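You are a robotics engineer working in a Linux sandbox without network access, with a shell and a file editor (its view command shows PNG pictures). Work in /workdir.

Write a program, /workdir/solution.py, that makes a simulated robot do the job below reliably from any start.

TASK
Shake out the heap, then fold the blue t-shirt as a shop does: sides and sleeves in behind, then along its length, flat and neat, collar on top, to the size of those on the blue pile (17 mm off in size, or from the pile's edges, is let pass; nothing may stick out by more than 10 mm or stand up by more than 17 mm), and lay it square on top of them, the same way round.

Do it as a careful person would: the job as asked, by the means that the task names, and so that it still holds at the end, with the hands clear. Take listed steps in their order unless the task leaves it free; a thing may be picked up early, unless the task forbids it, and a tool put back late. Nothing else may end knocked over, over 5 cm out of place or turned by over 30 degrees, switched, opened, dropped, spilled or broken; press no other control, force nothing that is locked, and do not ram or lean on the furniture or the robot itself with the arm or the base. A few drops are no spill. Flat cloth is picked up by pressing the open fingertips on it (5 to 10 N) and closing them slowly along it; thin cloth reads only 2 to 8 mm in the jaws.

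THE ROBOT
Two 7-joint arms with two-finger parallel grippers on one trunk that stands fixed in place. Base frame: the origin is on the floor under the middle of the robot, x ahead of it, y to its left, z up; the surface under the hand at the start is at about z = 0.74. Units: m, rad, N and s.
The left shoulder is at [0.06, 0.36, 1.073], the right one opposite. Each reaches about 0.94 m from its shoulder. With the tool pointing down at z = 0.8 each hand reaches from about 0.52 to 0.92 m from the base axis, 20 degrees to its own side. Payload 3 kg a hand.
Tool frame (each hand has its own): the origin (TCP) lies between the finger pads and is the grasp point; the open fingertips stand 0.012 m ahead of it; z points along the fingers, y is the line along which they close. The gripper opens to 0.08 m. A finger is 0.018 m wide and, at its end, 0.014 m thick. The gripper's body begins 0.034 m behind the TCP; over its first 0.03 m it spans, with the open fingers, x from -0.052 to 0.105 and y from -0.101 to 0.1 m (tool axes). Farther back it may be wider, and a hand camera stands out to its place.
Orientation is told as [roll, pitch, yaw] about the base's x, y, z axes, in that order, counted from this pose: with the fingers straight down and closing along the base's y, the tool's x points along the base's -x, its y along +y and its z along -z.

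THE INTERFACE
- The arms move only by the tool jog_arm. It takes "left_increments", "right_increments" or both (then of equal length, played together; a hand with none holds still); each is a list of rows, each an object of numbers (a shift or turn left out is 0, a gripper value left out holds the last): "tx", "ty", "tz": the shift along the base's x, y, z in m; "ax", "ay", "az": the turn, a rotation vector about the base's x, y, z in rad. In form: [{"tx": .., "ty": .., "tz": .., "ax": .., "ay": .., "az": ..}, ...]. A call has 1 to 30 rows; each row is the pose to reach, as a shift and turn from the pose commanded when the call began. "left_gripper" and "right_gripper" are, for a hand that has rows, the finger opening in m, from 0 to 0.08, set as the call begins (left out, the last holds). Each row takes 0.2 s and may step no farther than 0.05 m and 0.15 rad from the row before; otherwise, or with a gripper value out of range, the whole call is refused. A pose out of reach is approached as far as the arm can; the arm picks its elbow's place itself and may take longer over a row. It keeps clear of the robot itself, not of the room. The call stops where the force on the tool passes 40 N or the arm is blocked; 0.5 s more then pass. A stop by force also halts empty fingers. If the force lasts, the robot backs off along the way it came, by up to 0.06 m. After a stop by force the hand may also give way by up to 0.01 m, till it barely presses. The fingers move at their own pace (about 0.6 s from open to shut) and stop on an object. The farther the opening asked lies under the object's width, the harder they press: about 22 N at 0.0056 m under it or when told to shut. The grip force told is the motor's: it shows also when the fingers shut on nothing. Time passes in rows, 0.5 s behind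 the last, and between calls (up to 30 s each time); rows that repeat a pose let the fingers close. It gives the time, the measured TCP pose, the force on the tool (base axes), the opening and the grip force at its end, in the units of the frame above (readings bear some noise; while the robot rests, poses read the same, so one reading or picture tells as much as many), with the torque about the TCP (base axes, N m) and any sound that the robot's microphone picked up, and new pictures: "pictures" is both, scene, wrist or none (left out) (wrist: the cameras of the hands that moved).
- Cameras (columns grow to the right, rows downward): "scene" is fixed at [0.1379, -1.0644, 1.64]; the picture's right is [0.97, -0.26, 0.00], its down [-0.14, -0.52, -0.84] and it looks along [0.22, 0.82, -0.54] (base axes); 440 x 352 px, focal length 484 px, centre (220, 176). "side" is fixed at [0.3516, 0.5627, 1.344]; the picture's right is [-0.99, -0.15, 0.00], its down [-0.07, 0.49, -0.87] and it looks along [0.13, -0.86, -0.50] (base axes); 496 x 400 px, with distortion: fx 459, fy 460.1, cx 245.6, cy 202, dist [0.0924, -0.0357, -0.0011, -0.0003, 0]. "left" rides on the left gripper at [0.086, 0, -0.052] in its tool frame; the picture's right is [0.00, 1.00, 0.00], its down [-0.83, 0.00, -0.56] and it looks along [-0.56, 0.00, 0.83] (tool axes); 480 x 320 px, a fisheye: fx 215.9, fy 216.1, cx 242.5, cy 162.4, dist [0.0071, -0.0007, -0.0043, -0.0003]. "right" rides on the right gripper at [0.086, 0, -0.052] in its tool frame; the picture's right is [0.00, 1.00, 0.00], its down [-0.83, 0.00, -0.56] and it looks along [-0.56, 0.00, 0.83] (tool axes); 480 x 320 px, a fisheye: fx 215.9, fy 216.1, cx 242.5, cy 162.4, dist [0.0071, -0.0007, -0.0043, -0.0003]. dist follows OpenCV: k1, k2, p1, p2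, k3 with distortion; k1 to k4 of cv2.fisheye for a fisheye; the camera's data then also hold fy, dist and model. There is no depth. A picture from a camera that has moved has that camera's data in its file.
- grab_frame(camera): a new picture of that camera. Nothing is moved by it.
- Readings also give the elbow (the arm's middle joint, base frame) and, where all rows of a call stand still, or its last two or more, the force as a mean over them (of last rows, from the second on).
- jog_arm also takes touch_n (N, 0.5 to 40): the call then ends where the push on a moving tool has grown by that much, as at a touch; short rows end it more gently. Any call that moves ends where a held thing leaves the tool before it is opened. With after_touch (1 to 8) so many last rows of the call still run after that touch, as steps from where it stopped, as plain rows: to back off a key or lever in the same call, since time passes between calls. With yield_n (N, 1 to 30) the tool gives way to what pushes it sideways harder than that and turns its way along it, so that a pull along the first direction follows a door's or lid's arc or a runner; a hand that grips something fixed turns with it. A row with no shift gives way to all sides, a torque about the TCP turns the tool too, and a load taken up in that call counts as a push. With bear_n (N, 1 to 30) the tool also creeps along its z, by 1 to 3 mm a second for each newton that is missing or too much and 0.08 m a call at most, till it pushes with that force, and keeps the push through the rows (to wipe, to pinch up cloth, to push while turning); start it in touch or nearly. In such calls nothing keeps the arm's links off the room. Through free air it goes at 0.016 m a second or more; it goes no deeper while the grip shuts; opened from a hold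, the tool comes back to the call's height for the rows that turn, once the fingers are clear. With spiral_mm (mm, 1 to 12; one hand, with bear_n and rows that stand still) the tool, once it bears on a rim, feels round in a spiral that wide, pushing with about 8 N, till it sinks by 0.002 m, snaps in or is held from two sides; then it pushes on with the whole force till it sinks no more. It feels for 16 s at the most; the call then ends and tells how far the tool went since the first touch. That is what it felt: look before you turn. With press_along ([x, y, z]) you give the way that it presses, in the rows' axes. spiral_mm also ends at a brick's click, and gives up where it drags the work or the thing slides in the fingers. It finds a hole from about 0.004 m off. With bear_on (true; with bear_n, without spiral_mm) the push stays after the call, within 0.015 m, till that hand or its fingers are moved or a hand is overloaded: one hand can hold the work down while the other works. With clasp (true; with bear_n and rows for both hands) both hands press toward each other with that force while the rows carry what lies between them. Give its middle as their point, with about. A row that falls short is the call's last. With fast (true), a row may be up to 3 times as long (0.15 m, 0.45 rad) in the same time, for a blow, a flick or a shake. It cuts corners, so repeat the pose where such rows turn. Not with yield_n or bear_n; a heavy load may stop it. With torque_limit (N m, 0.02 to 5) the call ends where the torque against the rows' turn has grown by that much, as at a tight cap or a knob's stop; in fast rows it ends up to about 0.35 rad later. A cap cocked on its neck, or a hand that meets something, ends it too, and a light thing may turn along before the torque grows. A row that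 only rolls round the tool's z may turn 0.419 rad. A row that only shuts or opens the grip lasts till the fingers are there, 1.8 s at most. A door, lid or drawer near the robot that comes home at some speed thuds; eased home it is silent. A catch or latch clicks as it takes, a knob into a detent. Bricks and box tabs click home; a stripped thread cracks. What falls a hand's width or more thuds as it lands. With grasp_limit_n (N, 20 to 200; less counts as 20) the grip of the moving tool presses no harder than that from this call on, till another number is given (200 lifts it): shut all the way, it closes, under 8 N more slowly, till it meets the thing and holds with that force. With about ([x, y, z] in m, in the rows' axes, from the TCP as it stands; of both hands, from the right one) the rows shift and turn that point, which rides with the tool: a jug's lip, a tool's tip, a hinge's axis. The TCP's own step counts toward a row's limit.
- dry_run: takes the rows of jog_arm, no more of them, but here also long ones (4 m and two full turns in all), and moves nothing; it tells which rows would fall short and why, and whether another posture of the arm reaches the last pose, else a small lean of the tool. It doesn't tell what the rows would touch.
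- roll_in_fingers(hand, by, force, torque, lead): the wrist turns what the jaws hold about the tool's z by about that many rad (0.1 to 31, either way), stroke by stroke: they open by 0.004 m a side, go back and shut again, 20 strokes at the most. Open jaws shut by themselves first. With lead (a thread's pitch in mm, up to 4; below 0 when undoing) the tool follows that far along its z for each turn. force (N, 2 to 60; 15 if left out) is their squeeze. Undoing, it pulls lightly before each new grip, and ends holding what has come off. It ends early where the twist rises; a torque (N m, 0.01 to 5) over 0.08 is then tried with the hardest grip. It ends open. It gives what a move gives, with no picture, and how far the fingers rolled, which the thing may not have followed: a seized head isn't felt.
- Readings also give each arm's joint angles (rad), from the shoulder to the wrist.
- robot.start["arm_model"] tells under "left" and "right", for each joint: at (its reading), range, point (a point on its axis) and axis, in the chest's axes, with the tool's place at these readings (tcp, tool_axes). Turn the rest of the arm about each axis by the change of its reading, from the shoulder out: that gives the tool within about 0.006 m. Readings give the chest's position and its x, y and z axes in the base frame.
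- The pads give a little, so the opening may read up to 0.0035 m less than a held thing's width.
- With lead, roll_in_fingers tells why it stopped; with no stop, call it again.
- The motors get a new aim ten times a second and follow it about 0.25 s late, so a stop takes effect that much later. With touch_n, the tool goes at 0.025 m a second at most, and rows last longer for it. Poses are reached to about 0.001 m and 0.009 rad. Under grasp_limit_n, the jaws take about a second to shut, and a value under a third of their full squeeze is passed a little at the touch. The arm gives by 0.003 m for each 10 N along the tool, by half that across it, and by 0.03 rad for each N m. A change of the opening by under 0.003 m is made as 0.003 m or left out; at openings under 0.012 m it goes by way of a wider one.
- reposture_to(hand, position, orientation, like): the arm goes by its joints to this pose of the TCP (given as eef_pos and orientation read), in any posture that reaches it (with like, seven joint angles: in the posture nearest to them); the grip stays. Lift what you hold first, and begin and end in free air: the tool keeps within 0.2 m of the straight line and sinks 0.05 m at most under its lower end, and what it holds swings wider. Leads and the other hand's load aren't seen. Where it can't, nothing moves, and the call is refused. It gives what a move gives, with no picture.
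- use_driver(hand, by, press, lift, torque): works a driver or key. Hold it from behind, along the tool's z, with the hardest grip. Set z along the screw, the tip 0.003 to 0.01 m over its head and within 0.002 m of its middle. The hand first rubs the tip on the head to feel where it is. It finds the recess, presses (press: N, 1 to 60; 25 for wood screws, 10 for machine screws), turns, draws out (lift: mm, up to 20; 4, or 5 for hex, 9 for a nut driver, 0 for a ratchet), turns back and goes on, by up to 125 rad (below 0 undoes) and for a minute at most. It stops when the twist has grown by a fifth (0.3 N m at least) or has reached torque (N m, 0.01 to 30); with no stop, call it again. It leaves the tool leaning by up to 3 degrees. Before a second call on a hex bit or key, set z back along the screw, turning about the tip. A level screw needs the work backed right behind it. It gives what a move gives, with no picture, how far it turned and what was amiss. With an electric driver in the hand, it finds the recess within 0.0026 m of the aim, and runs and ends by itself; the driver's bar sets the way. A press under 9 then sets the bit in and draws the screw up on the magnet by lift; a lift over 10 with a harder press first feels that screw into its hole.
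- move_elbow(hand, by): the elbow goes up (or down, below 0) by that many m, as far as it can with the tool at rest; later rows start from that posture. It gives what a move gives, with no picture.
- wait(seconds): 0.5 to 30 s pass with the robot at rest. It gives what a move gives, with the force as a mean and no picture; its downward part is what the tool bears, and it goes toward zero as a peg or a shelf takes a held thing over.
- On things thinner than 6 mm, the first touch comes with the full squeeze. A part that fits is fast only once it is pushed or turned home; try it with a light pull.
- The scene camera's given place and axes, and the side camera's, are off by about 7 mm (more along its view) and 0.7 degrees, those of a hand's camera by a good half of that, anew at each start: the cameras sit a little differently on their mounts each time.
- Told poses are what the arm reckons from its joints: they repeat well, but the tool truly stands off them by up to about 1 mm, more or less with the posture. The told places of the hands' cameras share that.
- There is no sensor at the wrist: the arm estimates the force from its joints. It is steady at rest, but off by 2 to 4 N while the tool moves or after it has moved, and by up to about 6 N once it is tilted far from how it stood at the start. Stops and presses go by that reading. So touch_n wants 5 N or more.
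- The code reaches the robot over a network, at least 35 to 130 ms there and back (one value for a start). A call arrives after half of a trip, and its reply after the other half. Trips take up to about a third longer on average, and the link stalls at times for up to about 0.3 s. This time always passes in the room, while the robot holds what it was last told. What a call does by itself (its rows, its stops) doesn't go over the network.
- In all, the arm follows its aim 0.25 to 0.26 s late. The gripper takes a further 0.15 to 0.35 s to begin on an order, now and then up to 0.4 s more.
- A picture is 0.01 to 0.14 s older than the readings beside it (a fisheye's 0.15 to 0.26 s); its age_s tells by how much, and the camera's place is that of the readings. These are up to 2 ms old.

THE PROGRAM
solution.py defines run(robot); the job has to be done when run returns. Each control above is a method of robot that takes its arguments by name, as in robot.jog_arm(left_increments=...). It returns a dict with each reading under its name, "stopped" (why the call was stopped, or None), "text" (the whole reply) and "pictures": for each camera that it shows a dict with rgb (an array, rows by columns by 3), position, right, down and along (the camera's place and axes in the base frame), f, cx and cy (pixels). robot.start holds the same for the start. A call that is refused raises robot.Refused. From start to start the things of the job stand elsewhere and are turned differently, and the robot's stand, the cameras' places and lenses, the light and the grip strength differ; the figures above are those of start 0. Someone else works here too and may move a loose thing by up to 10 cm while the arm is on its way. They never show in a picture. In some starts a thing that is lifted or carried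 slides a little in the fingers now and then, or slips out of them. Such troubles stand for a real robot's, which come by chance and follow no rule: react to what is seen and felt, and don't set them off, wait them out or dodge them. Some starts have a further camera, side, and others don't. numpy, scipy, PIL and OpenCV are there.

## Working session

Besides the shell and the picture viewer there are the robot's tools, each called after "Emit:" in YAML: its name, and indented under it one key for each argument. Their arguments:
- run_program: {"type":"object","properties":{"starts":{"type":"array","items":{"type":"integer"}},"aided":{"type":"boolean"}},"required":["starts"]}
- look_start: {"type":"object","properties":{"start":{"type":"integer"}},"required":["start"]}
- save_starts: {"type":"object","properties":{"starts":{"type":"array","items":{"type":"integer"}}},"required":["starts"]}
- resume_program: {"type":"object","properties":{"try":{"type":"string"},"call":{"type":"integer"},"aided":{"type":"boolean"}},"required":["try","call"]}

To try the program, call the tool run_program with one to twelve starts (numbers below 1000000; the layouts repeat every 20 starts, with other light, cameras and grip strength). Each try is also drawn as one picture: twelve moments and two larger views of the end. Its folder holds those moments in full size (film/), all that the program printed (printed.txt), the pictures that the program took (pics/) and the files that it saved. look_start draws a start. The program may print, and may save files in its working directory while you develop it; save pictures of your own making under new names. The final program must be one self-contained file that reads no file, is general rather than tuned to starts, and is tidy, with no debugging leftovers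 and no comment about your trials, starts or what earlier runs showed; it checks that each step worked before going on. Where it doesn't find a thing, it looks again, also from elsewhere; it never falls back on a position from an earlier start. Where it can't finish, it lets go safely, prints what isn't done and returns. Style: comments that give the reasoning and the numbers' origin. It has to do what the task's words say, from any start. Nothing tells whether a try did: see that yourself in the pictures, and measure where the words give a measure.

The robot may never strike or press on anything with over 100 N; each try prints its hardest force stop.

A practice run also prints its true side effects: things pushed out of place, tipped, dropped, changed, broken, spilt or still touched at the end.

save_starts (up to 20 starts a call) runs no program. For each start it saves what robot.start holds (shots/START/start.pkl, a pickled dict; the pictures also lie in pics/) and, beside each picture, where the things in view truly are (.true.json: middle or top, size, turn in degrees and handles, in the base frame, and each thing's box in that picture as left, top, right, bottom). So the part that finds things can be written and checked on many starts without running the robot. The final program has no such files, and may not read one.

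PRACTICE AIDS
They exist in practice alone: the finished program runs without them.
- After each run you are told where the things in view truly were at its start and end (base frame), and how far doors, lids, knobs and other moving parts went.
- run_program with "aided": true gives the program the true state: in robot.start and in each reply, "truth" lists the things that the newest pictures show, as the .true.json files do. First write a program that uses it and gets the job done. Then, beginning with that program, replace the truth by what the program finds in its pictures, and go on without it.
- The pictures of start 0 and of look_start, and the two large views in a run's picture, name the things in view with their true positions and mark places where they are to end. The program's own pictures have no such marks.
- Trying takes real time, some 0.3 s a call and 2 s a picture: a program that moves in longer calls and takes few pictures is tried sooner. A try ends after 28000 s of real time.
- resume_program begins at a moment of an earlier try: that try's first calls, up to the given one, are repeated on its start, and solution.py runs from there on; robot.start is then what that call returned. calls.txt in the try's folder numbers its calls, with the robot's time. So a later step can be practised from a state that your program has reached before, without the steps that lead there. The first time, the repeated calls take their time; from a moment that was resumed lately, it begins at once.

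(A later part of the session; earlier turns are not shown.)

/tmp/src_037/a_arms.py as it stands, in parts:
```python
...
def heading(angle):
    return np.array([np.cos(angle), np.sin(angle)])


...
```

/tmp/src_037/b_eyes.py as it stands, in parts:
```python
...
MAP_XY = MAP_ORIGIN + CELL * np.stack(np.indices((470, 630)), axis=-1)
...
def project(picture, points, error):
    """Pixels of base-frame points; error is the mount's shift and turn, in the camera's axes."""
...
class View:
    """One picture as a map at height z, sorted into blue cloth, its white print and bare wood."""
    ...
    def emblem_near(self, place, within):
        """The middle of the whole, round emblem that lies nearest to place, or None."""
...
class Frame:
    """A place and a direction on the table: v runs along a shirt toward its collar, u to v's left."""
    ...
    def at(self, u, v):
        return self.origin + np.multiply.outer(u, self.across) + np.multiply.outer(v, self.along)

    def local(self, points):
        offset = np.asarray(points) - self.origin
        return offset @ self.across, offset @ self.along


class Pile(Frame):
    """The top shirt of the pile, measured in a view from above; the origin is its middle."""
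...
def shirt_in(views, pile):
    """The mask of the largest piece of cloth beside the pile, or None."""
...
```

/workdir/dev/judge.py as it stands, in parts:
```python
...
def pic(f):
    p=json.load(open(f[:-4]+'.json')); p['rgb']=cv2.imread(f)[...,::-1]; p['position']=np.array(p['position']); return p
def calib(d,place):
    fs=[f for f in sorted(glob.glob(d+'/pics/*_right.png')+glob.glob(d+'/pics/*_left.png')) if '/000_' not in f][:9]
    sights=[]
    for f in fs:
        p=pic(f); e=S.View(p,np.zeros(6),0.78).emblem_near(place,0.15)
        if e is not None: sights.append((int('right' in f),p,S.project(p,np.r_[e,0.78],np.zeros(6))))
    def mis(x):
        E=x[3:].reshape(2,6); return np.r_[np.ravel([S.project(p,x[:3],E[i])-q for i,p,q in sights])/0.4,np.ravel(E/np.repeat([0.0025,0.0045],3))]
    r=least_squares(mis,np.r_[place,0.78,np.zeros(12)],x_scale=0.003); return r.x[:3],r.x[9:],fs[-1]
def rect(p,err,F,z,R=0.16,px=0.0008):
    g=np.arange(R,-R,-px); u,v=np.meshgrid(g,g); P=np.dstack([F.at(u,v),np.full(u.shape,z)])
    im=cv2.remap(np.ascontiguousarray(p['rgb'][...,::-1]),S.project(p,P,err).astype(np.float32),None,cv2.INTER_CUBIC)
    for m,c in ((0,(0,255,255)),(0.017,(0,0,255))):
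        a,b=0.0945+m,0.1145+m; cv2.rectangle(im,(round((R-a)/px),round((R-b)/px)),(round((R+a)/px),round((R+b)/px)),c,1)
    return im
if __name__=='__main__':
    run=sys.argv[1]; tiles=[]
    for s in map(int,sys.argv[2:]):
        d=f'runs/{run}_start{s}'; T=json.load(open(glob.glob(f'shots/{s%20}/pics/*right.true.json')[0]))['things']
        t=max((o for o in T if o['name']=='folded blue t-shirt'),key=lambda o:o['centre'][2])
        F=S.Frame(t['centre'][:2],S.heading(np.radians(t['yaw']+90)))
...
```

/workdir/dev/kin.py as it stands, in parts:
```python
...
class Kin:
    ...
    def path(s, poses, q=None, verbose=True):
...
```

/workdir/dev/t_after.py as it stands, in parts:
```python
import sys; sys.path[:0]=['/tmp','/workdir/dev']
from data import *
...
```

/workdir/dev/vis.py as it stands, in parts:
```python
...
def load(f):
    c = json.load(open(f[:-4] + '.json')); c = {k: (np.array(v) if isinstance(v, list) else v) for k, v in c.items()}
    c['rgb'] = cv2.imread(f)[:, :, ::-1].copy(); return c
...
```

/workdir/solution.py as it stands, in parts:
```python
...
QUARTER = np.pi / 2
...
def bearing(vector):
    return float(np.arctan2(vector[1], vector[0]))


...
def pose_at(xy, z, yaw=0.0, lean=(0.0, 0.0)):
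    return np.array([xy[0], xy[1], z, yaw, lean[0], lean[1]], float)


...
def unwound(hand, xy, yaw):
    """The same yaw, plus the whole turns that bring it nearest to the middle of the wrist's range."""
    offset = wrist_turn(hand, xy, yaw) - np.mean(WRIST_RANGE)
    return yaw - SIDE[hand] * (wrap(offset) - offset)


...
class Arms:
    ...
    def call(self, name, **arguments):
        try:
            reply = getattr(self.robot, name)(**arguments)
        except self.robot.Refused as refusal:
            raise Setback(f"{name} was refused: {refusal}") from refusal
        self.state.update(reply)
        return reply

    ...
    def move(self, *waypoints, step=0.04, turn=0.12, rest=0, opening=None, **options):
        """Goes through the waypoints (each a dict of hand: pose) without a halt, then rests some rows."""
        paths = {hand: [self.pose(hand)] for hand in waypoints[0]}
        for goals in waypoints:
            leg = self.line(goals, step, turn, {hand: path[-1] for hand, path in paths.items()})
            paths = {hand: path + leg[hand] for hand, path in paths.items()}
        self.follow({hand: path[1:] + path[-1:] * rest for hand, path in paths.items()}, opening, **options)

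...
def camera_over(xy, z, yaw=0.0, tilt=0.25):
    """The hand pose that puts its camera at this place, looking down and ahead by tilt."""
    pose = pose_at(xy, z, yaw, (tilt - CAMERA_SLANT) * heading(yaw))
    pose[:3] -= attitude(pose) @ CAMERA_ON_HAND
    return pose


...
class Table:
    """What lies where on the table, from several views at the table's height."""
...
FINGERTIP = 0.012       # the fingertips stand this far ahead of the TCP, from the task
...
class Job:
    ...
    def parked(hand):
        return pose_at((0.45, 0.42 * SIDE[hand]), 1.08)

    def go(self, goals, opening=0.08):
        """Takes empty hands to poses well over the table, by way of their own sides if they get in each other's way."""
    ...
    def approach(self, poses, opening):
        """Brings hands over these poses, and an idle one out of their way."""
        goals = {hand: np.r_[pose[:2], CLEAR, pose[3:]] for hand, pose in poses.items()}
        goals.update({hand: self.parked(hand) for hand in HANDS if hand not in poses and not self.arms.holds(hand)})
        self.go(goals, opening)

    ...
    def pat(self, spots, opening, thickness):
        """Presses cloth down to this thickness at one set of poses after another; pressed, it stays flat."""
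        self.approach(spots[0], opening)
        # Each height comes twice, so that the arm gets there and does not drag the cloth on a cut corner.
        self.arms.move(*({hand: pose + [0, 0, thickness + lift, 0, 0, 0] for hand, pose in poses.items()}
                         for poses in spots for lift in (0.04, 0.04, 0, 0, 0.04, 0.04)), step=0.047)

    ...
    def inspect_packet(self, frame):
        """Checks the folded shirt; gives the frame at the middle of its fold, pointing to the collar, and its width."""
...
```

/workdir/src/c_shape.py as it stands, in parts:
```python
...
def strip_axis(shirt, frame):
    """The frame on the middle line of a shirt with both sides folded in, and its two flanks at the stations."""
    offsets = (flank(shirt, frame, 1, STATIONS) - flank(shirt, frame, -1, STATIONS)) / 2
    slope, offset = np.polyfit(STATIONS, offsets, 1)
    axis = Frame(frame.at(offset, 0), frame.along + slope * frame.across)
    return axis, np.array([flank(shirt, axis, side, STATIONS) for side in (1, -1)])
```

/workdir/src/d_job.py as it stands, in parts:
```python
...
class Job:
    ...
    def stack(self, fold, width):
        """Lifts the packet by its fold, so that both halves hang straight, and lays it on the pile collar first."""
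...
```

View /workdir/view/m.png

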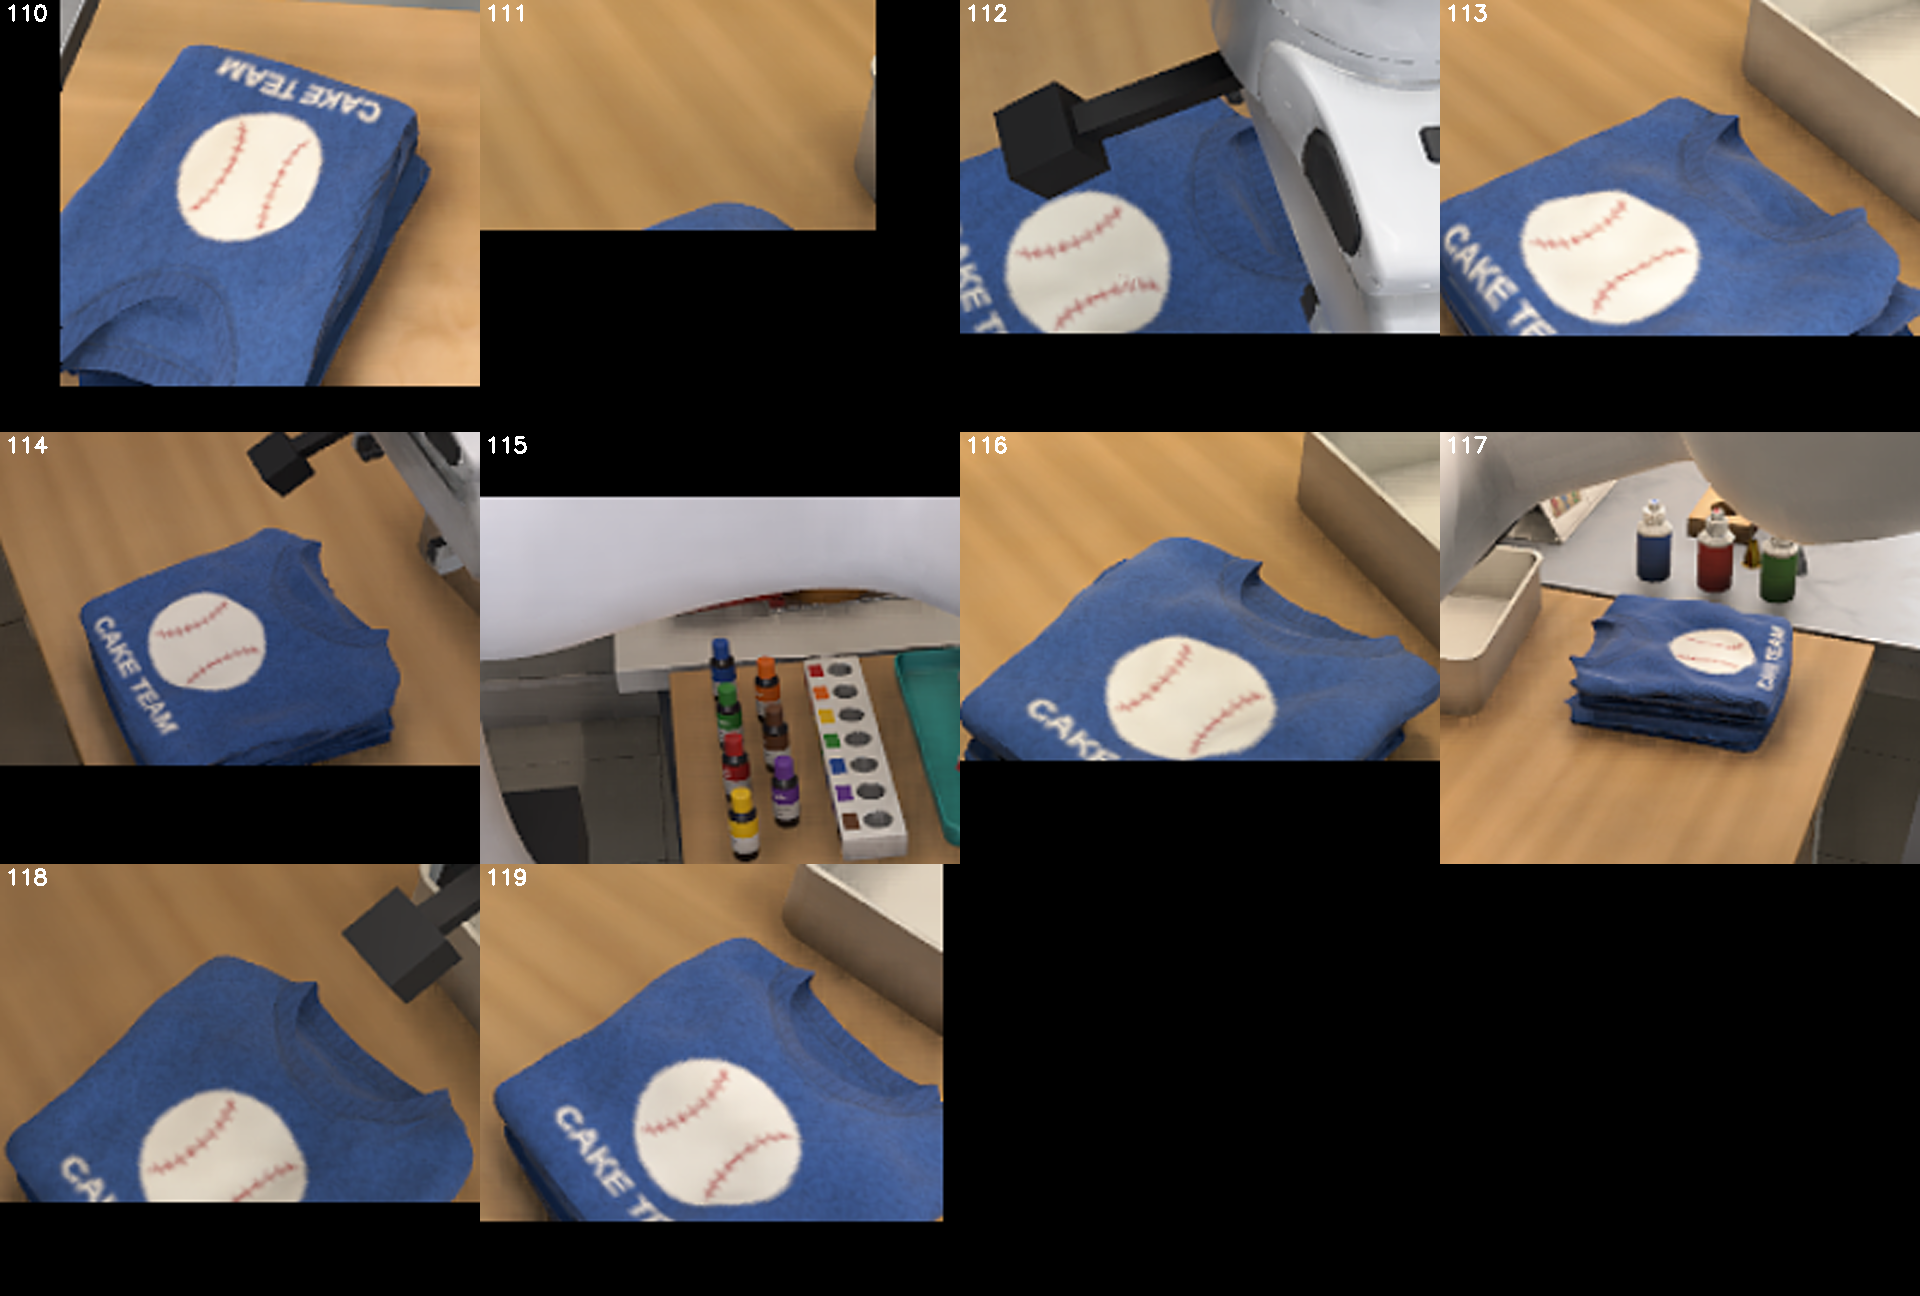

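```bash
cd /workdir; cat > dev/judge2.py <<'EOF'
import sys; sys.path[:0]=['/workdir','/workdir/dev']
from judge import *
run=sys.argv[1]; tiles=[]
for s in map(int,sys.argv[2:]):
    d=f'runs/{run}_start{s}'; T=json.load(open(glob.glob(f'shots/{s%20}/pics/*right.true.json')[0]))['things']
    t=max((o for o in T if o['name']=='folded blue t-shirt'),key=lambda o:o['centre'][2])
    F=S.Frame(t['centre'][:2],S.heading(np.radians(t['yaw']+90)))
    em,err,f0=calib(d,F.origin); f1=sorted(glob.glob(d+'/pics/*_right.png'))[-1]
    for f,z,tag in ((f0,0.777,'pile'),(f1,0.797,'end ')):
        if tag=='pile' and tiles: continue
        px=0.0005; R=0.15; g=np.arange(R,-R,-px); u,v=np.meshgrid(g,g); p=pic(f)
        im=cv2.remap(p['rgb'].astype(np.float32),S.project(p,np.dstack([F.at(u,v),np.full(u.shape,z)]),err).astype(np.float32),None,cv2.INTER_LINEAR)
        b=im[...,2]-im[...,0]; inside=np.median(b[(abs(u)<0.08)&(abs(u)>0.06)&(abs(v)<0.07)]); out=np.median(b[(u>0.125)&(abs(v)<0.07)])
        m=(b>(inside+out)/2)&(abs(u)<0.118)&(v>-0.122)&(v<0.128); m|=(abs(u)<0.07)&(v>-0.1)&(v<0.05)
        c=max(cv2.findContours(m.astype(np.uint8),cv2.RETR_EXTERNAL,cv2.CHAIN_APPROX_NONE)[0],key=cv2.contourArea)[:,0]
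        P=np.c_[R-c[:,0]*px,R-c[:,1]*px]
        def ext(a): q=P@np.array([[np.cos(a),-np.sin(a)],[np.sin(a),np.cos(a)]]); return q
        a=min(np.radians(np.arange(-8,8,0.25)),key=lambda a:np.prod(np.ptp(ext(a),axis=0))); q=ext(a)
        st=np.arange(-0.09,0.085,0.02); L=np.array([q[abs(q[:,1]-k)<0.005,0].max() for k in st]); Rr=np.array([-q[abs(q[:,1]-k)<0.005,0].min() for k in st])
        print(s,tag,'rect',np.round(1000*np.ptp(q,axis=0)).astype(int),'turn %4.1f'%np.degrees(a),'widths',np.round(1000*(L+Rr)).astype(int),'out of median side L %d R %d'%(round(1000*(q[:,0].max()-np.median(L))),round(1000*(-q[:,0].min()-np.median(Rr)))))
    im=rect(pic(f1),err,F,0.797,R=0.135,px=0.0006).astype(np.float32); im=np.clip((im-20)*1.5,0,255).astype(np.uint8); cv2.putText(im,str(s),(5,20),0,0.6,(0,0,0),2); tiles.append(im)
while len(tiles)%4: tiles.append(tiles[0]*0)
cv2.imwrite('view/m.png',np.vstack([np.hstack(tiles[i:i+4]) for i in range(0,len(tiles),4)]))
EOF
python3 dev/judge2.py 037 110 111 112 113 114 115 116 117 118 119; for s in 33_start21 34_start40 35_start61 35_start65; do grep TRUTH runs/0$s/log.txt | grep '"blue t-shirt"' | tail -1 | cut -c1-260;  grep ONPILE runs/0$s/log.txt | tail -1; done
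```

```text
110 pile rect [179 215] turn -1.0 widths [168 173 173 175 176 177 178 177 178] out of median side L 2 R 2
110 end  rect [195 223] turn -0.5 widths [176 180 185 188 188 191 193 193 194] out of median side L 6 R 1
111 end  rect [198 224] turn  0.0 widths [178 182 187 192 195 196 198 198 194] out of median side L 2 R 3
112 end  rect [196 225] turn -3.0 widths [171 172 172 177 183 188 193 194 196] out of median side L 2 R 11
113 end  rect [191 217] turn -2.8 widths [179 182 182 184 187 190 191 190 188] out of median side L 1 R 2
114 end  rect [196 227] turn -4.2 widths [176 178 181 184 187 189 192 193 195] out of median side L 2 R 7
115 end  rect [193 221] turn  0.2 widths [174 174 176 181 185 189 192 193 191] out of median side L 6 R 2
116 end  rect [197 227] turn  2.0 widths [175 173 178 185 190 195 196 196 190] out of median side L 8 R 1
117 end  rect [194 219] turn  1.5 widths [175 176 179 181 186 189 191 191 194] out of median side L 7 R 1
118 end  rect [196 228] turn -1.0 widths [183 187 188 190 191 194 195 196 196] out of median side L 4 R 1
119 end  rect [201 227] turn -0.8 widths [188 189 191 191 192 198 201 201 198] out of median side L 4 R 4
   TRUTH {"name": "blue t-shirt", "centre": [0.445, -0.346, 0.793], "corners": [[0.348, -0.262, 0.791], [0.35, -0.436, 0.791], [0.539, -0.432, 0.792], [0.547, -0.253, 0.798]], "top_z": 0.812, "own_corners": [[0.539, -0.339, 0.796], [0.51, -0.369, 0.792], [0.48
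    ONPILE [-83, 103, -119, 108]
   TRUTH {"name": "blue t-shirt", "centre": [0.42, -0.318, 0.794], "corners": [[0.303, -0.266, 0.794], [0.344, -0.416, 0.787], [0.538, -0.375, 0.801], [0.496, -0.208, 0.798]], "top_z": 0.814, "own_corners": [[0.501, -0.298, 0.789], [0.487, -0.333, 0.793], [0.4
    ONPILE [-92, 99, -122, 101]
   TRUTH {"name": "blue t-shirt", "centre": [0.451, -0.345, 0.793], "corners": [[0.352, -0.266, 0.796], [0.36, -0.441, 0.787], [0.538, -0.448, 0.794], [0.561, -0.253, 0.785]], "top_z": 0.812, "own_corners": [[0.557, -0.297, 0.793], [0.525, -0.383, 0.789], [0.4
    ONPILE [-98, 96, -112, 118]
   TRUTH {"name": "blue t-shirt", "centre": [0.409, -0.369, 0.794], "corners": [[0.301, -0.307, 0.799], [0.331, -0.467, 0.8], [0.522, -0.433, 0.796], [0.497, -0.272, 0.805]], "top_z": 0.821, "own_corners": [[0.486, -0.356, 0.788], [0.492, -0.398, 0.788], [0.45
    ONPILE [-94, 96, -117, 111]
```

```bash
cd /workdir; cat > dev/strips.py <<'EOF'
import sys; sys.path[:0]=['/workdir','/workdir/dev']
from judge import *
from scipy.optimize import least_squares
def calib2(d,place):
    fs=[f for f in sorted(glob.glob(d+'/pics/*_right.png')+glob.glob(d+'/pics/*_left.png')) if '/000_' not in f][:9]
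    sights=[]
    for f in fs:
        p=pic(f); e=S.View(p,np.zeros(6),0.78).emblem_near(place,0.15)
        if e is not None: sights.append((int('right' in f),p,S.project(p,np.r_[e,0.78],np.zeros(6))))
    def mis(x):
        E=x[3:].reshape(2,6); return np.r_[np.ravel([S.project(p,x[:3],E[i])-q for i,p,q in sights])/0.4,np.ravel(E/np.repeat([0.0025,0.0045],3))]
    r=least_squares(mis,np.r_[place,0.78,np.zeros(12)],x_scale=0.003); E=dict(zip(S.HANDS,r.x[3:].reshape(2,6)))
    V=S.View(pic(fs[-1]),E['right'],r.x[2]); return E,S.Pile(V,V.emblem_near(place,0.1))
def looks(d):
    fs=[f for f in sorted(glob.glob(d+'/pics/*_right.png')+glob.glob(d+'/pics/*_left.png')) if '/000_' not in f][9:]
    n=lambda f:int(f.split('/')[-1][:3])
    return [(a,b) for a,b in zip(fs,fs[1:]) if 'left' in a and 'right' in b and n(b)==n(a)+1]
def look(pair,E,pile):
    V=[S.View(pic(f),E[h],0.743) for f,h in zip(pair,S.HANDS)]
    near=np.argmin([np.abs(S.MAP_XY[...,1]-v.eye[1])+9*~v.seen for v in V],axis=0)
    im=np.clip(np.take_along_axis(np.stack([v.colour for v in V]),near[None,...,None],0)[0],0,255).astype(np.uint8)[...,::-1]
    return S.shirt_in(V,pile),im
def setup(run,s):
    d=f'runs/{run}_start{s}'; T=json.load(open(glob.glob(f'shots/{s%20}/pics/*right.true.json')[0]))['things']
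    t=max((o for o in T if o['name']=='folded blue t-shirt'),key=lambda o:o['centre'][2]); return (d,*calib2(d,np.array(t['centre'][:2])))
mm=lambda a:np.round(1000*np.asarray(a)).astype(int)
if __name__=='__main__':
    run=sys.argv[1]; tiles=[]
    for s in map(int,sys.argv[2:]):
        d,E,pile=setup(run,s); L=looks(d)
        sh,im=look(L[-2],E,pile); P=S.MAP_XY[sh]; c=P.mean(0); a=np.linalg.svd(P-c,full_matrices=False)[2][0]; a=a*-np.sign(a[0]); F=S.Frame(c,a)
        F=S.Frame(F.at(0,F.local(P)[1].max()-0.43),a); F,fl=S.strip_axis(sh,F)
        print(s,'goal',mm(pile.width-0.007),'strip',mm(fl.sum(0)),'off',mm((fl[0]-fl[1])/2))
        for k in (-2,-1):
            sh,im=look(L[k],E,pile); g=np.arange(0.47,-0.04,-0.0012); u,v=np.meshgrid(np.arange(0.13,-0.13,-0.0012),g)
            q=((F.at(u,v)-S.MAP_ORIGIN)/S.CELL).astype(np.float32); t=cv2.remap(np.ascontiguousarray(im),q[...,1],q[...,0],cv2.INTER_CUBIC); t=np.clip((t.astype(float)-25)*1.6,0,255).astype(np.uint8)
            cv2.putText(t,str(s),(5,20),0,0.6,(0,0,0),2); tiles.append(t)
    while len(tiles)%8: tiles.append(tiles[0]*0)
    cv2.imwrite('view/m.png',np.vstack([np.hstack(tiles[i:i+8]) for i in range(0,len(tiles),8)]))
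EOF
python3 dev/strips.py 037 110 111 112 113 114 115 116 117 118 119
```

```text
110 goal 167 strip [  0   0   0   0   0   0   0   0   0   0 148 156 156 156 158 156 156] off [ 0  0  0  0  0  0  0  0  0  0  1 -1 -1 -1  0  1  1]
111 goal 170 strip [168 172 176 178 180 180 184 182 180 176 172 170 170 168 164 164 160] off [ 1  1  1  0 -1 -1 -1 -2 -1 -1 -1  0  0 -1  1  1  3]
112 goal 169 strip [159 160 163 165 169 171 174 174 175 176 175 174 176 174 174 176 174] off [-1 -1  0  0  0  0  0  0  0  1  1  1  0  1  1 -2 -2]
113 goal 167 strip [  0   0   0   0   0   0   0   0  68 157 165 176 180 185 190 193 195] off [  0   0   0   0   0   0   0   0 -24  11   9   5   4   2  -1  -3  -5]
114 goal 168 strip [153 155 158 161 164 167 172 174 174 174 171 171 173 176 175 174 171] off [-1  0  0 -1 -2 -1  1  1  1  1  2  1  0 -1 -1 -1 -1]
115 goal 168 strip [148 149 153 156 159 162 163 164 164 165 164 166 169 171 172 172 173] off [ 0  0  0  0  0 -1 -1  0  0  1  2  2  1  0  0 -1 -2]
116 goal 167 strip [  0   0   0   0   0   0   0   0  46 139 173 182 187 187 183 182 180] off [  0   0   0   0   0   0   0   0 -23  -1   9   8   5   3   1  -2  -5]
117 goal 165 strip [153 154 155 157 159 161 163 163 163 164 164 163 165 167 167 165 163] off [-2  0  0  1  1  0  0  0  0  0  1  1  0  0  0 -1 -1]
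118 goal 169 strip [156 160 164 168 170 173 175 176 175 175 174 177 178 183 184 186 185] off [ 1  0  0 -1  0 -1 -1  0  0  1  2  2  2  0  0 -1 -2]
119 goal 169 strip [169 169 171 171 175 176 177 178 177 178 176 174 175 177 177 177 176] off [ 4  3  1  0 -1 -2 -3 -3 -3 -3 -1  1  2  1  1  1  1]
```

View /workdir/view/m.png

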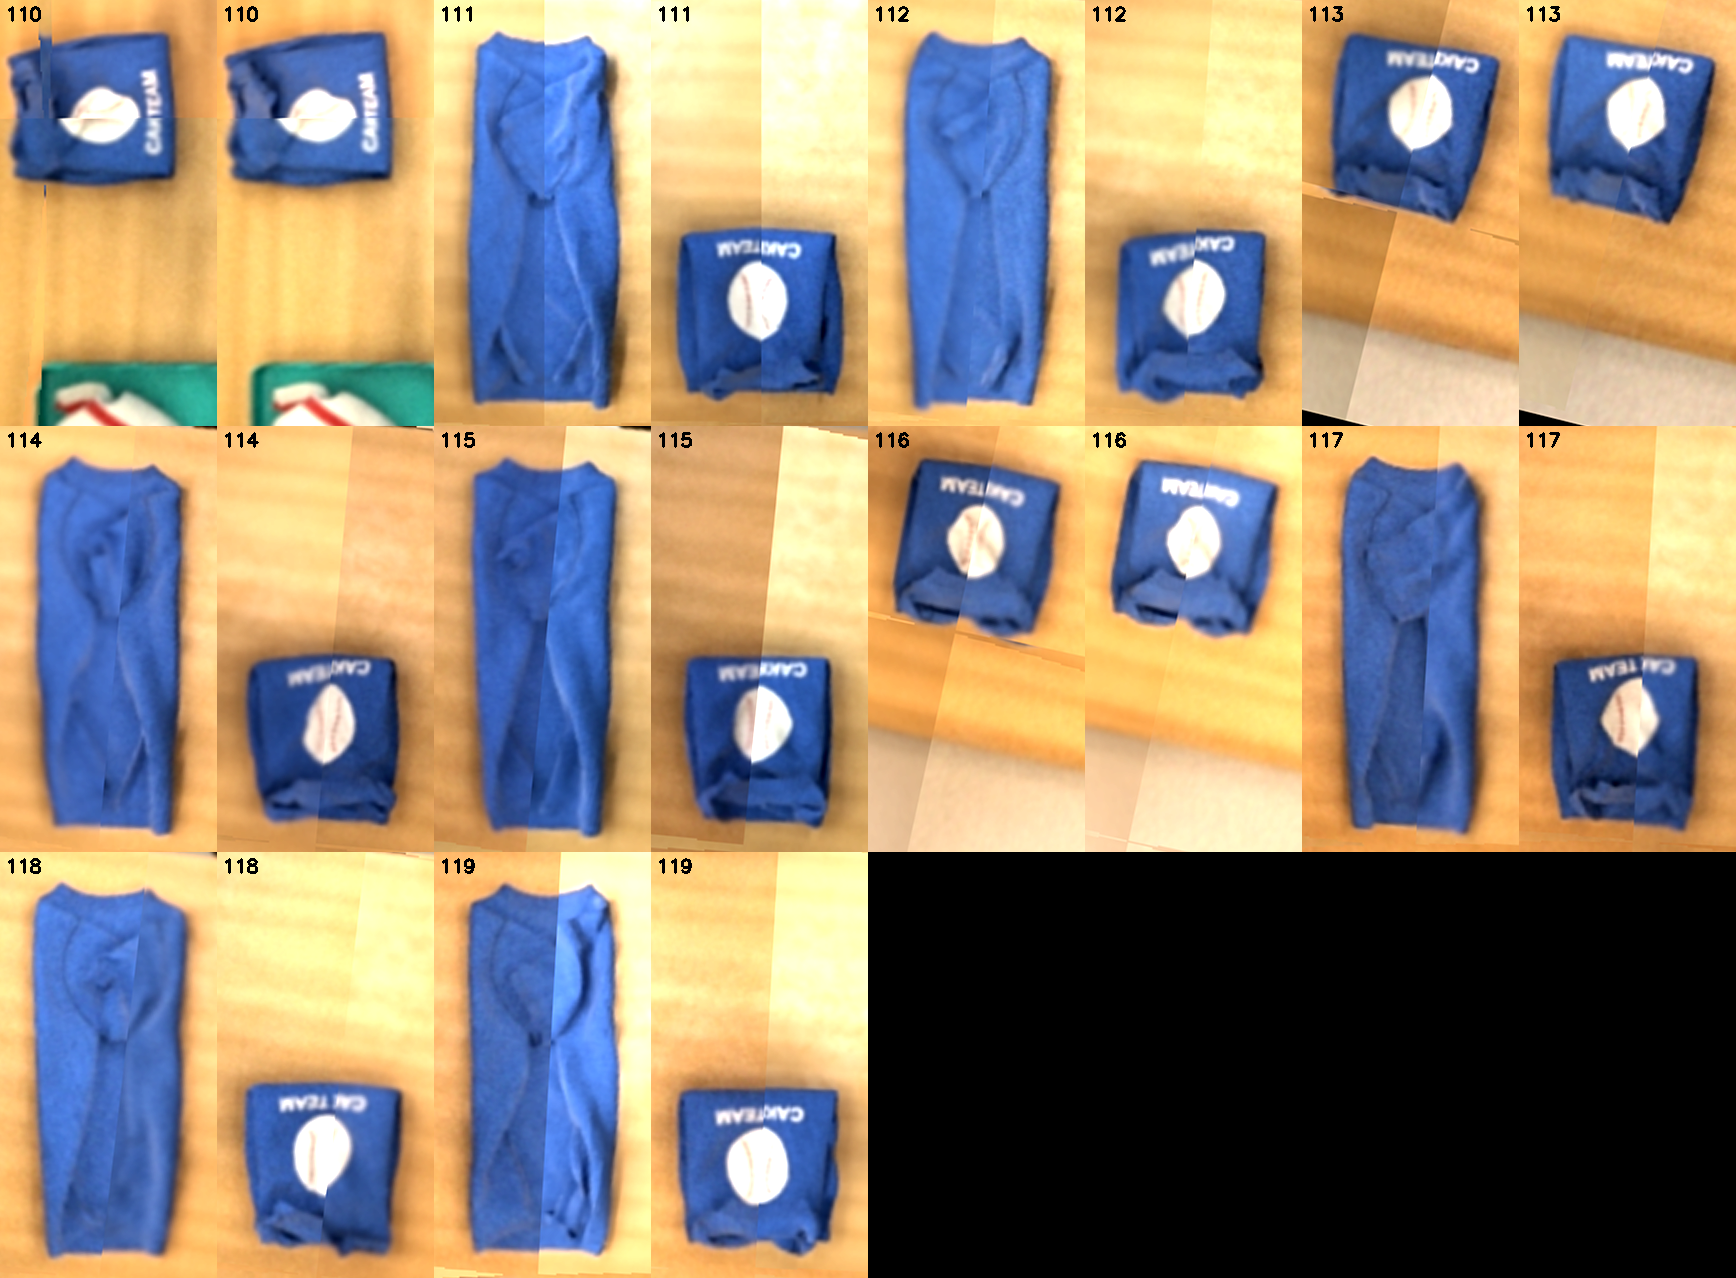

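```bash
cd /workdir; grep -H "VIEWS" runs/*/log.txt | awk -F'[/:]' '{a[$2]=a[$2]" | "$4} END{for(k in a) print k, a[k]}' | sort | grep "|.*|" | tail -20; ls runs | tail -90 | tr '\n' ' '; tail -32 runs/037_start112/calls.txt | tr '\n' ';'
```

```text
021_start3  | VIEWS laid 187 | VIEWS patted 198
021_start6  | VIEWS laid 233 | VIEWS patted 244
033_start21  | VIEWS laid 105 | VIEWS patted 158
019_start15 019_start16 019_start18 019_start19 019_start3 019_start4 019_start5 019_start7 020_start0 020_start1 020_start10 020_start2 020_start3 020_start4 020_start5 020_start7 021_start0 021_start1 021_start10 021_start11 021_start2 021_start3 021_start4 021_start5 021_start6 021_start7 021_start8 021_start9 022_start3 023_start6 024_start3 025_start6 026_start6 027_start6 028_start12 028_start13 028_start14 028_start15 028_start16 028_start17 028_start18 028_start19 029_start12 030_start20 030_start21 030_start22 030_start23 030_start24 030_start27 030_start30 030_start31 031_start21 032_start21 033_start21 034_start40 034_start42 034_start43 034_start44 034_start47 034_start50 034_start53 034_start59 035_start61 035_start65 035_start67 035_start68 035_start70 035_start73 035_start76 035_start79 036_start80 036_start81 036_start82 036_start83 036_start84 036_start85 036_start86 036_start87 036_start88 036_start89 037_start110 037_start111 037_start112 037_start113 037_start114 037_start115 037_start116 037_start117 037_start118 037_start119 205 374.5 s jog_arm;206 376.2 s jog_arm;207 377.6 s jog_arm;208 383.2 s jog_arm;209 387.7 s jog_arm;210 388.9 s jog_arm;211 390.9 s jog_arm;212 391.6 s jog_arm;213 393.8 s jog_arm;214 393.8 s grab_frame;215 393.9 s grab_frame;216 396.0 s jog_arm;217 396.1 s grab_frame;218 398.3 s jog_arm;219 399.9 s jog_arm;220 401.2 s jog_arm;221 403.0 s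 jog_arm;222 407.0 s jog_arm;223 413.4 s jog_arm;224 413.4 s grab_frame;225 416.9 s jog_arm;226 418.1 s jog_arm;227 419.7 s jog_arm;228 421.3 s jog_arm;229 424.4 s jog_arm;230 431.8 s jog_arm;231 439.1 s jog_arm;232 439.9 s jog_arm;233 440.7 s jog_arm;234 441.9 s jog_arm;235 441.9 s grab_frame;236 443.2 s jog_arm;
```

```bash
cd /workdir; cat > dev/prep5.py <<'EOF'
import sys; sys.path[:0]=['/workdir','/workdir/dev']
from strips import *
import types
d,E,pile=setup('037',112); L=looks(d)
sh,im=look(L[-2],E,pile); P=S.MAP_XY[sh]; c=P.mean(0); a=np.linalg.svd(P-c,full_matrices=False)[2][0]; a=a*-np.sign(a[0]); F=S.Frame(c,a)
F=S.Frame(F.at(0,F.local(P)[1].max()-0.43),a); F,fl=S.strip_axis(sh,F)
job=S.Job(types.SimpleNamespace(start={'time':0})); job.pile=pile; job.look=lambda **k:None
V=[S.View(pic(f),E[h],0.743) for f,h in zip(L[-1],S.HANDS)]; job.table=S.Table(V,pile)
fold,w=job.inspect_packet(F)
open('dev/state5.py','w').write(f'''
_E={ {h:e.tolist() for h,e in E.items()} }
_P={ {k:np.asarray(v).tolist() for k,v in vars(pile).items()} }
_FOLD=({fold.origin.tolist()},{fold.along.tolist()}); _W={float(w)}; _EDGE={float(job.table.edge)}
''')
EOF
python3 dev/prep5.py; cat dev/state5.py
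cat > dev/x5.py <<'EOF'

import types
def _job(robot):
    job = Job(robot); job.error = {h: np.array(e) for h, e in _E.items()}
    job.pile = Pile.__new__(Pile); vars(job.pile).update({k: np.array(v) if isinstance(v, list) else v for k, v in _P.items()})
    job.table = types.SimpleNamespace(edge=_EDGE); job.measure_pile = lambda e: None
    return job
def top(job, tag):
    job.go({"right": camera_over(job.pile.origin, 1.12, tilt=0.2), "left": job.parked("left")})
    r = job.arms.call("grab_frame", camera="right"); t = r.get('truth')
    o = [o for o in (t['things'] if isinstance(t, dict) else t) if o['name'] == 'blue t-shirt'][0]
    L = lambda P: [np.round(1000 * np.r_[job.pile.local(p[:2]), p[2]]).astype(int).tolist() for p in P]
    print(tag, 't', job.arms.state['time'], 'top', o['top_z'], 'corners', L(o['corners']), 'own', L(o['own_corners']), flush=True)
def tuck(job, side, vs, half, z=0.009):
    p = job.pile; yaw = unwound('right', p.origin, bearing(p.along) - QUARTER); way = []
    for v in vs:
        way += [{'right': pose_at(p.at(side * (u + 0.009), v), p.top + FINGERTIP + h, yaw)} for u, h in
                ((0.118, 0.05), (0.118, 0.05), (0.118, z), (0.118, z), (0.1, z), (half, z), (half, z), (half, z), (0.11, z + 0.004), (0.11, 0.05))]
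    job.approach(way[0], 0.025); job.arms.move(*way, step=0.047)
def run(robot):
    job = _job(robot); pat = job.pat
    def pat2(*a): top(job, 'laid'); pat(*a)
    job.pat = pat2
    job.stack(Frame(*_FOLD), _W); top(job, 'patted')
    for s in (1, -1): tuck(job, s, (0.065, 0.01), 0.086)
    top(job, 'tucked')
    job.arms.call('wait', seconds=5); top(job, 'later')
EOF
cat src/*.py dev/state5.py dev/x5.py > solution.py; python3 - <<'EOF'
import sys; sys.path[:0]=['/workdir','/workdir/dev']
import fake, solution as S
class F(fake.Fake):
    def grab_frame(s,camera):
        r=super().grab_frame(camera); r['truth']=[{'name':'blue t-shirt','top_z':0,'corners':[[0,0,0]],'own_corners':[[0,0,0]]}]; return r
S.Job.emblem_on_pile=lambda s,h:(None,None)
S.run(F([([],None)]))
EOF
```

```text
_E={'left': [0.0033784299478487115, -0.0016610333544684584, -0.0024138192315066366, 0.0020009491605007036, 0.0037047645344073883, 0.004626596878364787], 'right': [-0.0005843343763575067, -0.0014500756195452167, -0.0027818661843993604, 0.0005500161319037135, 0.003266679457450148, -0.0009345351975579995]}
_P={'origin': [0.4418003813944555, -0.325579500268684], 'along': [0.9914448613738104, 0.13052619222005157], 'across': [-0.13052619222005157, 0.9914448613738104], 'width': 0.17590785787425722, 'length': 0.2147602693339355, 'top': 0.7761613974703286, 'emblem': [0.40968198307134235, -0.32782829504232136]}
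_FOLD=([0.5475553251318843, 0.047204467731887544],[0.9944105247192755, 0.10558270846845699]); _W=0.17567274915001935; _EDGE=0.256
laid t 23.7 top 0 corners [[380, -396, 0]] own [[380, -396, 0]]
patted t 40.5 top 0 corners [[380, -396, 0]] own [[380, -396, 0]]
tucked t 56.8 top 0 corners [[380, -396, 0]] own [[380, -396, 0]]
later t 57.7 top 0 corners [[380, -396, 0]] own [[380, -396, 0]]
```

Emit:
resume_program:
  try: "037_start112"
  call: 217
  aided: true

```text
start 112: the program ran to its end; ended at 469 s after 31 calls; force stops 0; side effects: none; picture: runs/038_start112/film.png
truly, at the start (base frame, m): blue t-shirt middle [0.412, -0.063, 0.774], its own corners (two of the hem, then the upper outer ends) [[0.423, -0.029, 0.741], [0.434, -0.087, 0.742], [0.421, -0.175, 0.741], [0.369, -0.01, 0.741]], the middle of its top edge [0.417, -0.087, 0.797], 18% lying open; folded blue t-shirt middle [0.442, -0.326, 0.771], turned -83.0 degrees; folded blue t-shirt middle [0.454, -0.316, 0.75], turned -85.0 degrees; icing bottle middle [0.548, -0.59, 0.791], turned -90.0 degrees; washing basket middle [0.734, -0.351, 0.777], turned -84.0 degrees; icing bottle middle [0.468, -0.59, 0.791], turned -90.0 degrees; icing bottle middle [0.388, -0.59, 0.791], turned -90.0 degrees; grass nozzle middle [0.498, -0.66, 0.756], turned -90.0 degrees; star nozzle middle [0.438, -0.66, 0.759], turned -90.0 degrees; round nozzle middle [0.378, -0.66, 0.758], turned -90.0 degrees
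truly, at the end (base frame, m): blue t-shirt middle [0.434, -0.327, 0.794], its own corners (two of the hem, then the upper outer ends) [[0.505, -0.304, 0.794], [0.493, -0.34, 0.787], [0.474, -0.268, 0.802], [0.448, -0.319, 0.786]], the middle of its top edge [0.546, -0.307, 0.783], 27% lying open; folded blue t-shirt middle [0.442, -0.326, 0.771], turned -83.0 degrees; folded blue t-shirt middle [0.454, -0.316, 0.75], turned -85.0 degrees; small dropper bottle middle [0.348, 0.411, 0.773], turned -65.0 degrees; small dropper bottle middle [0.348, 0.495, 0.773], turned -115.0 degrees; colour holder middle [0.418, 0.495, 0.753], turned -90.0 degrees; small dropper bottle middle [0.308, 0.453, 0.773], turned -90.0 degrees; small dropper bottle middle [0.308, 0.369, 0.773], turned -115.0 degrees; small dropper bottle middle [0.308, 0.537, 0.773], turned -65.0 degrees; striped tea towel middle [0.607, 0.504, 0.767], its own corners [[0.62, 0.646, 0.766], [0.542, 0.504, 0.745], [0.688, 0.402, 0.747], [0.677, 0.488, 0.745]], 20% lying open; small dropper bottle middle [0.348, 0.579, 0.773], turned -90.0 degrees; washing basket middle [0.734, -0.351, 0.777], turned -84.0 degrees; icing bottle middle [0.468, -0.59, 0.791], turned -90.0 degrees; icing bottle middle [0.548, -0.59, 0.791], turned -90.0 degrees; towel tray middle [0.593, 0.495, 0.752], turned -90.0 degrees; icing bottle middle [0.388, -0.59, 0.791], turned -90.0 degrees
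laid t 424.4 top 0.819 corners [[87, -96, 792], [-83, -99, 792], [-80, 88, 802], [100, 89, 790]] own [[13, 66, 803], [-21, 48, 787], [53, 39, 803], [8, 7, 786]]
patted t 443.8 top 0.813 corners [[87, -100, 787], [-85, -102, 787], [-46, 121, 788], [100, 91, 790]] own [[13, 65, 794], [-21, 49, 787], [53, 39, 800], [6, 7, 786]]
tucked t 462.2 top 0.814 corners [[87, -100, 787], [-85, -102, 786], [-80, 90, 797], [96, 88, 790]] own [[13, 65, 794], [-21, 49, 787], [53, 39, 802], [6, 7, 786]]
later t 469.1 top 0.814 corners [[87, -100, 787], [-85, -102, 786], [-80, 90, 797], [96, 88, 790]] own [[13, 65, 794], [-21, 49, 787], [53, 39, 802], [6, 7, 786]]
```

```bash
cd /workdir; cp /tmp/solution_037.py solution.py; ls runs/038_start112/pics | grep png; cat > dev/judge3.py <<'EOF'
import sys; sys.path[:0]=['/workdir','/workdir/dev']
from judge import *
exec(open('/workdir/dev/state5.py').read())
F=S.Frame((0.442,-0.326),S.heading(np.radians(7))); err=np.array(_E['right']); tiles=[]
for run in sys.argv[1:]:
  for f in sorted(glob.glob(f'runs/{run}_start112/pics/*_right.png')):
    p=pic(f)
    if abs(p['position'][2]-1.12)>0.01 or np.linalg.norm(p['position'][:2]-F.origin)>0.02: continue
    z=0.797; px=0.0005; R=0.15; g=np.arange(R,-R,-px); u,v=np.meshgrid(g,g)
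    im=cv2.remap(p['rgb'].astype(np.float32),S.project(p,np.dstack([F.at(u,v),np.full(u.shape,z)]),err).astype(np.float32),None,cv2.INTER_LINEAR)
    b=im[...,2]-im[...,0]; inside=np.median(b[(abs(u)<0.08)&(abs(u)>0.06)&(abs(v)<0.07)]); out=np.median(b[(u>0.125)&(abs(v)<0.07)])
    m=(b>(inside+out)/2)&(abs(u)<0.118)&(v>-0.122)&(v<0.128); m|=(abs(u)<0.07)&(v>-0.1)&(v<0.05)
    c=max(cv2.findContours(m.astype(np.uint8),cv2.RETR_EXTERNAL,cv2.CHAIN_APPROX_NONE)[0],key=cv2.contourArea)[:,0]; q=np.c_[R-c[:,0]*px,R-c[:,1]*px]
    st=np.arange(-0.09,0.085,0.02); L=np.array([q[abs(q[:,1]-k)<0.005,0].max() for k in st]); Rr=np.array([-q[abs(q[:,1]-k)<0.005,0].min() for k in st])
    print(run,f[-13:-10],'L',np.round(1000*L).astype(int),'R',np.round(1000*Rr).astype(int),'ext',np.round(1000*np.ptp(q,axis=0)))
    im=rect(p,err,F,0.797,R=0.135,px=0.0006).astype(np.float32); im=np.clip((im-20)*1.5,0,255).astype(np.uint8); cv2.putText(im,run+' '+f[-13:-10],(5,20),0,0.6,(0,0,0),2); tiles.append(im)
while len(tiles)%4: tiles.append(tiles[0]*0)
cv2.imwrite('view/m.png',np.vstack([np.hstack(tiles[i:i+4]) for i in range(0,len(tiles),4)]))
EOF
python3 dev/judge3.py 038
```

```text
258_right.png
266_right.png
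272_right.png
280_right.png
289_right.png
292_right.png
038 272 L [90 90 90 90 91 91 93 96 98] R [85 83 86 88 90 94 93 94 89] ext [192. 218.]
038 280 L [88 88 90 92 93 94 96 97 98] R [83 83 86 88 90 94 94 94 88] ext [194. 225.]
038 289 L [88 88 90 90 90 90 90 94 95] R [84 84 86 88 90 92 92 92 88] ext [188. 226.]
038 292 L [88 88 90 90 90 90 90 94 95] R [84 84 86 88 90 93 92 92 88] ext [188. 226.]
```

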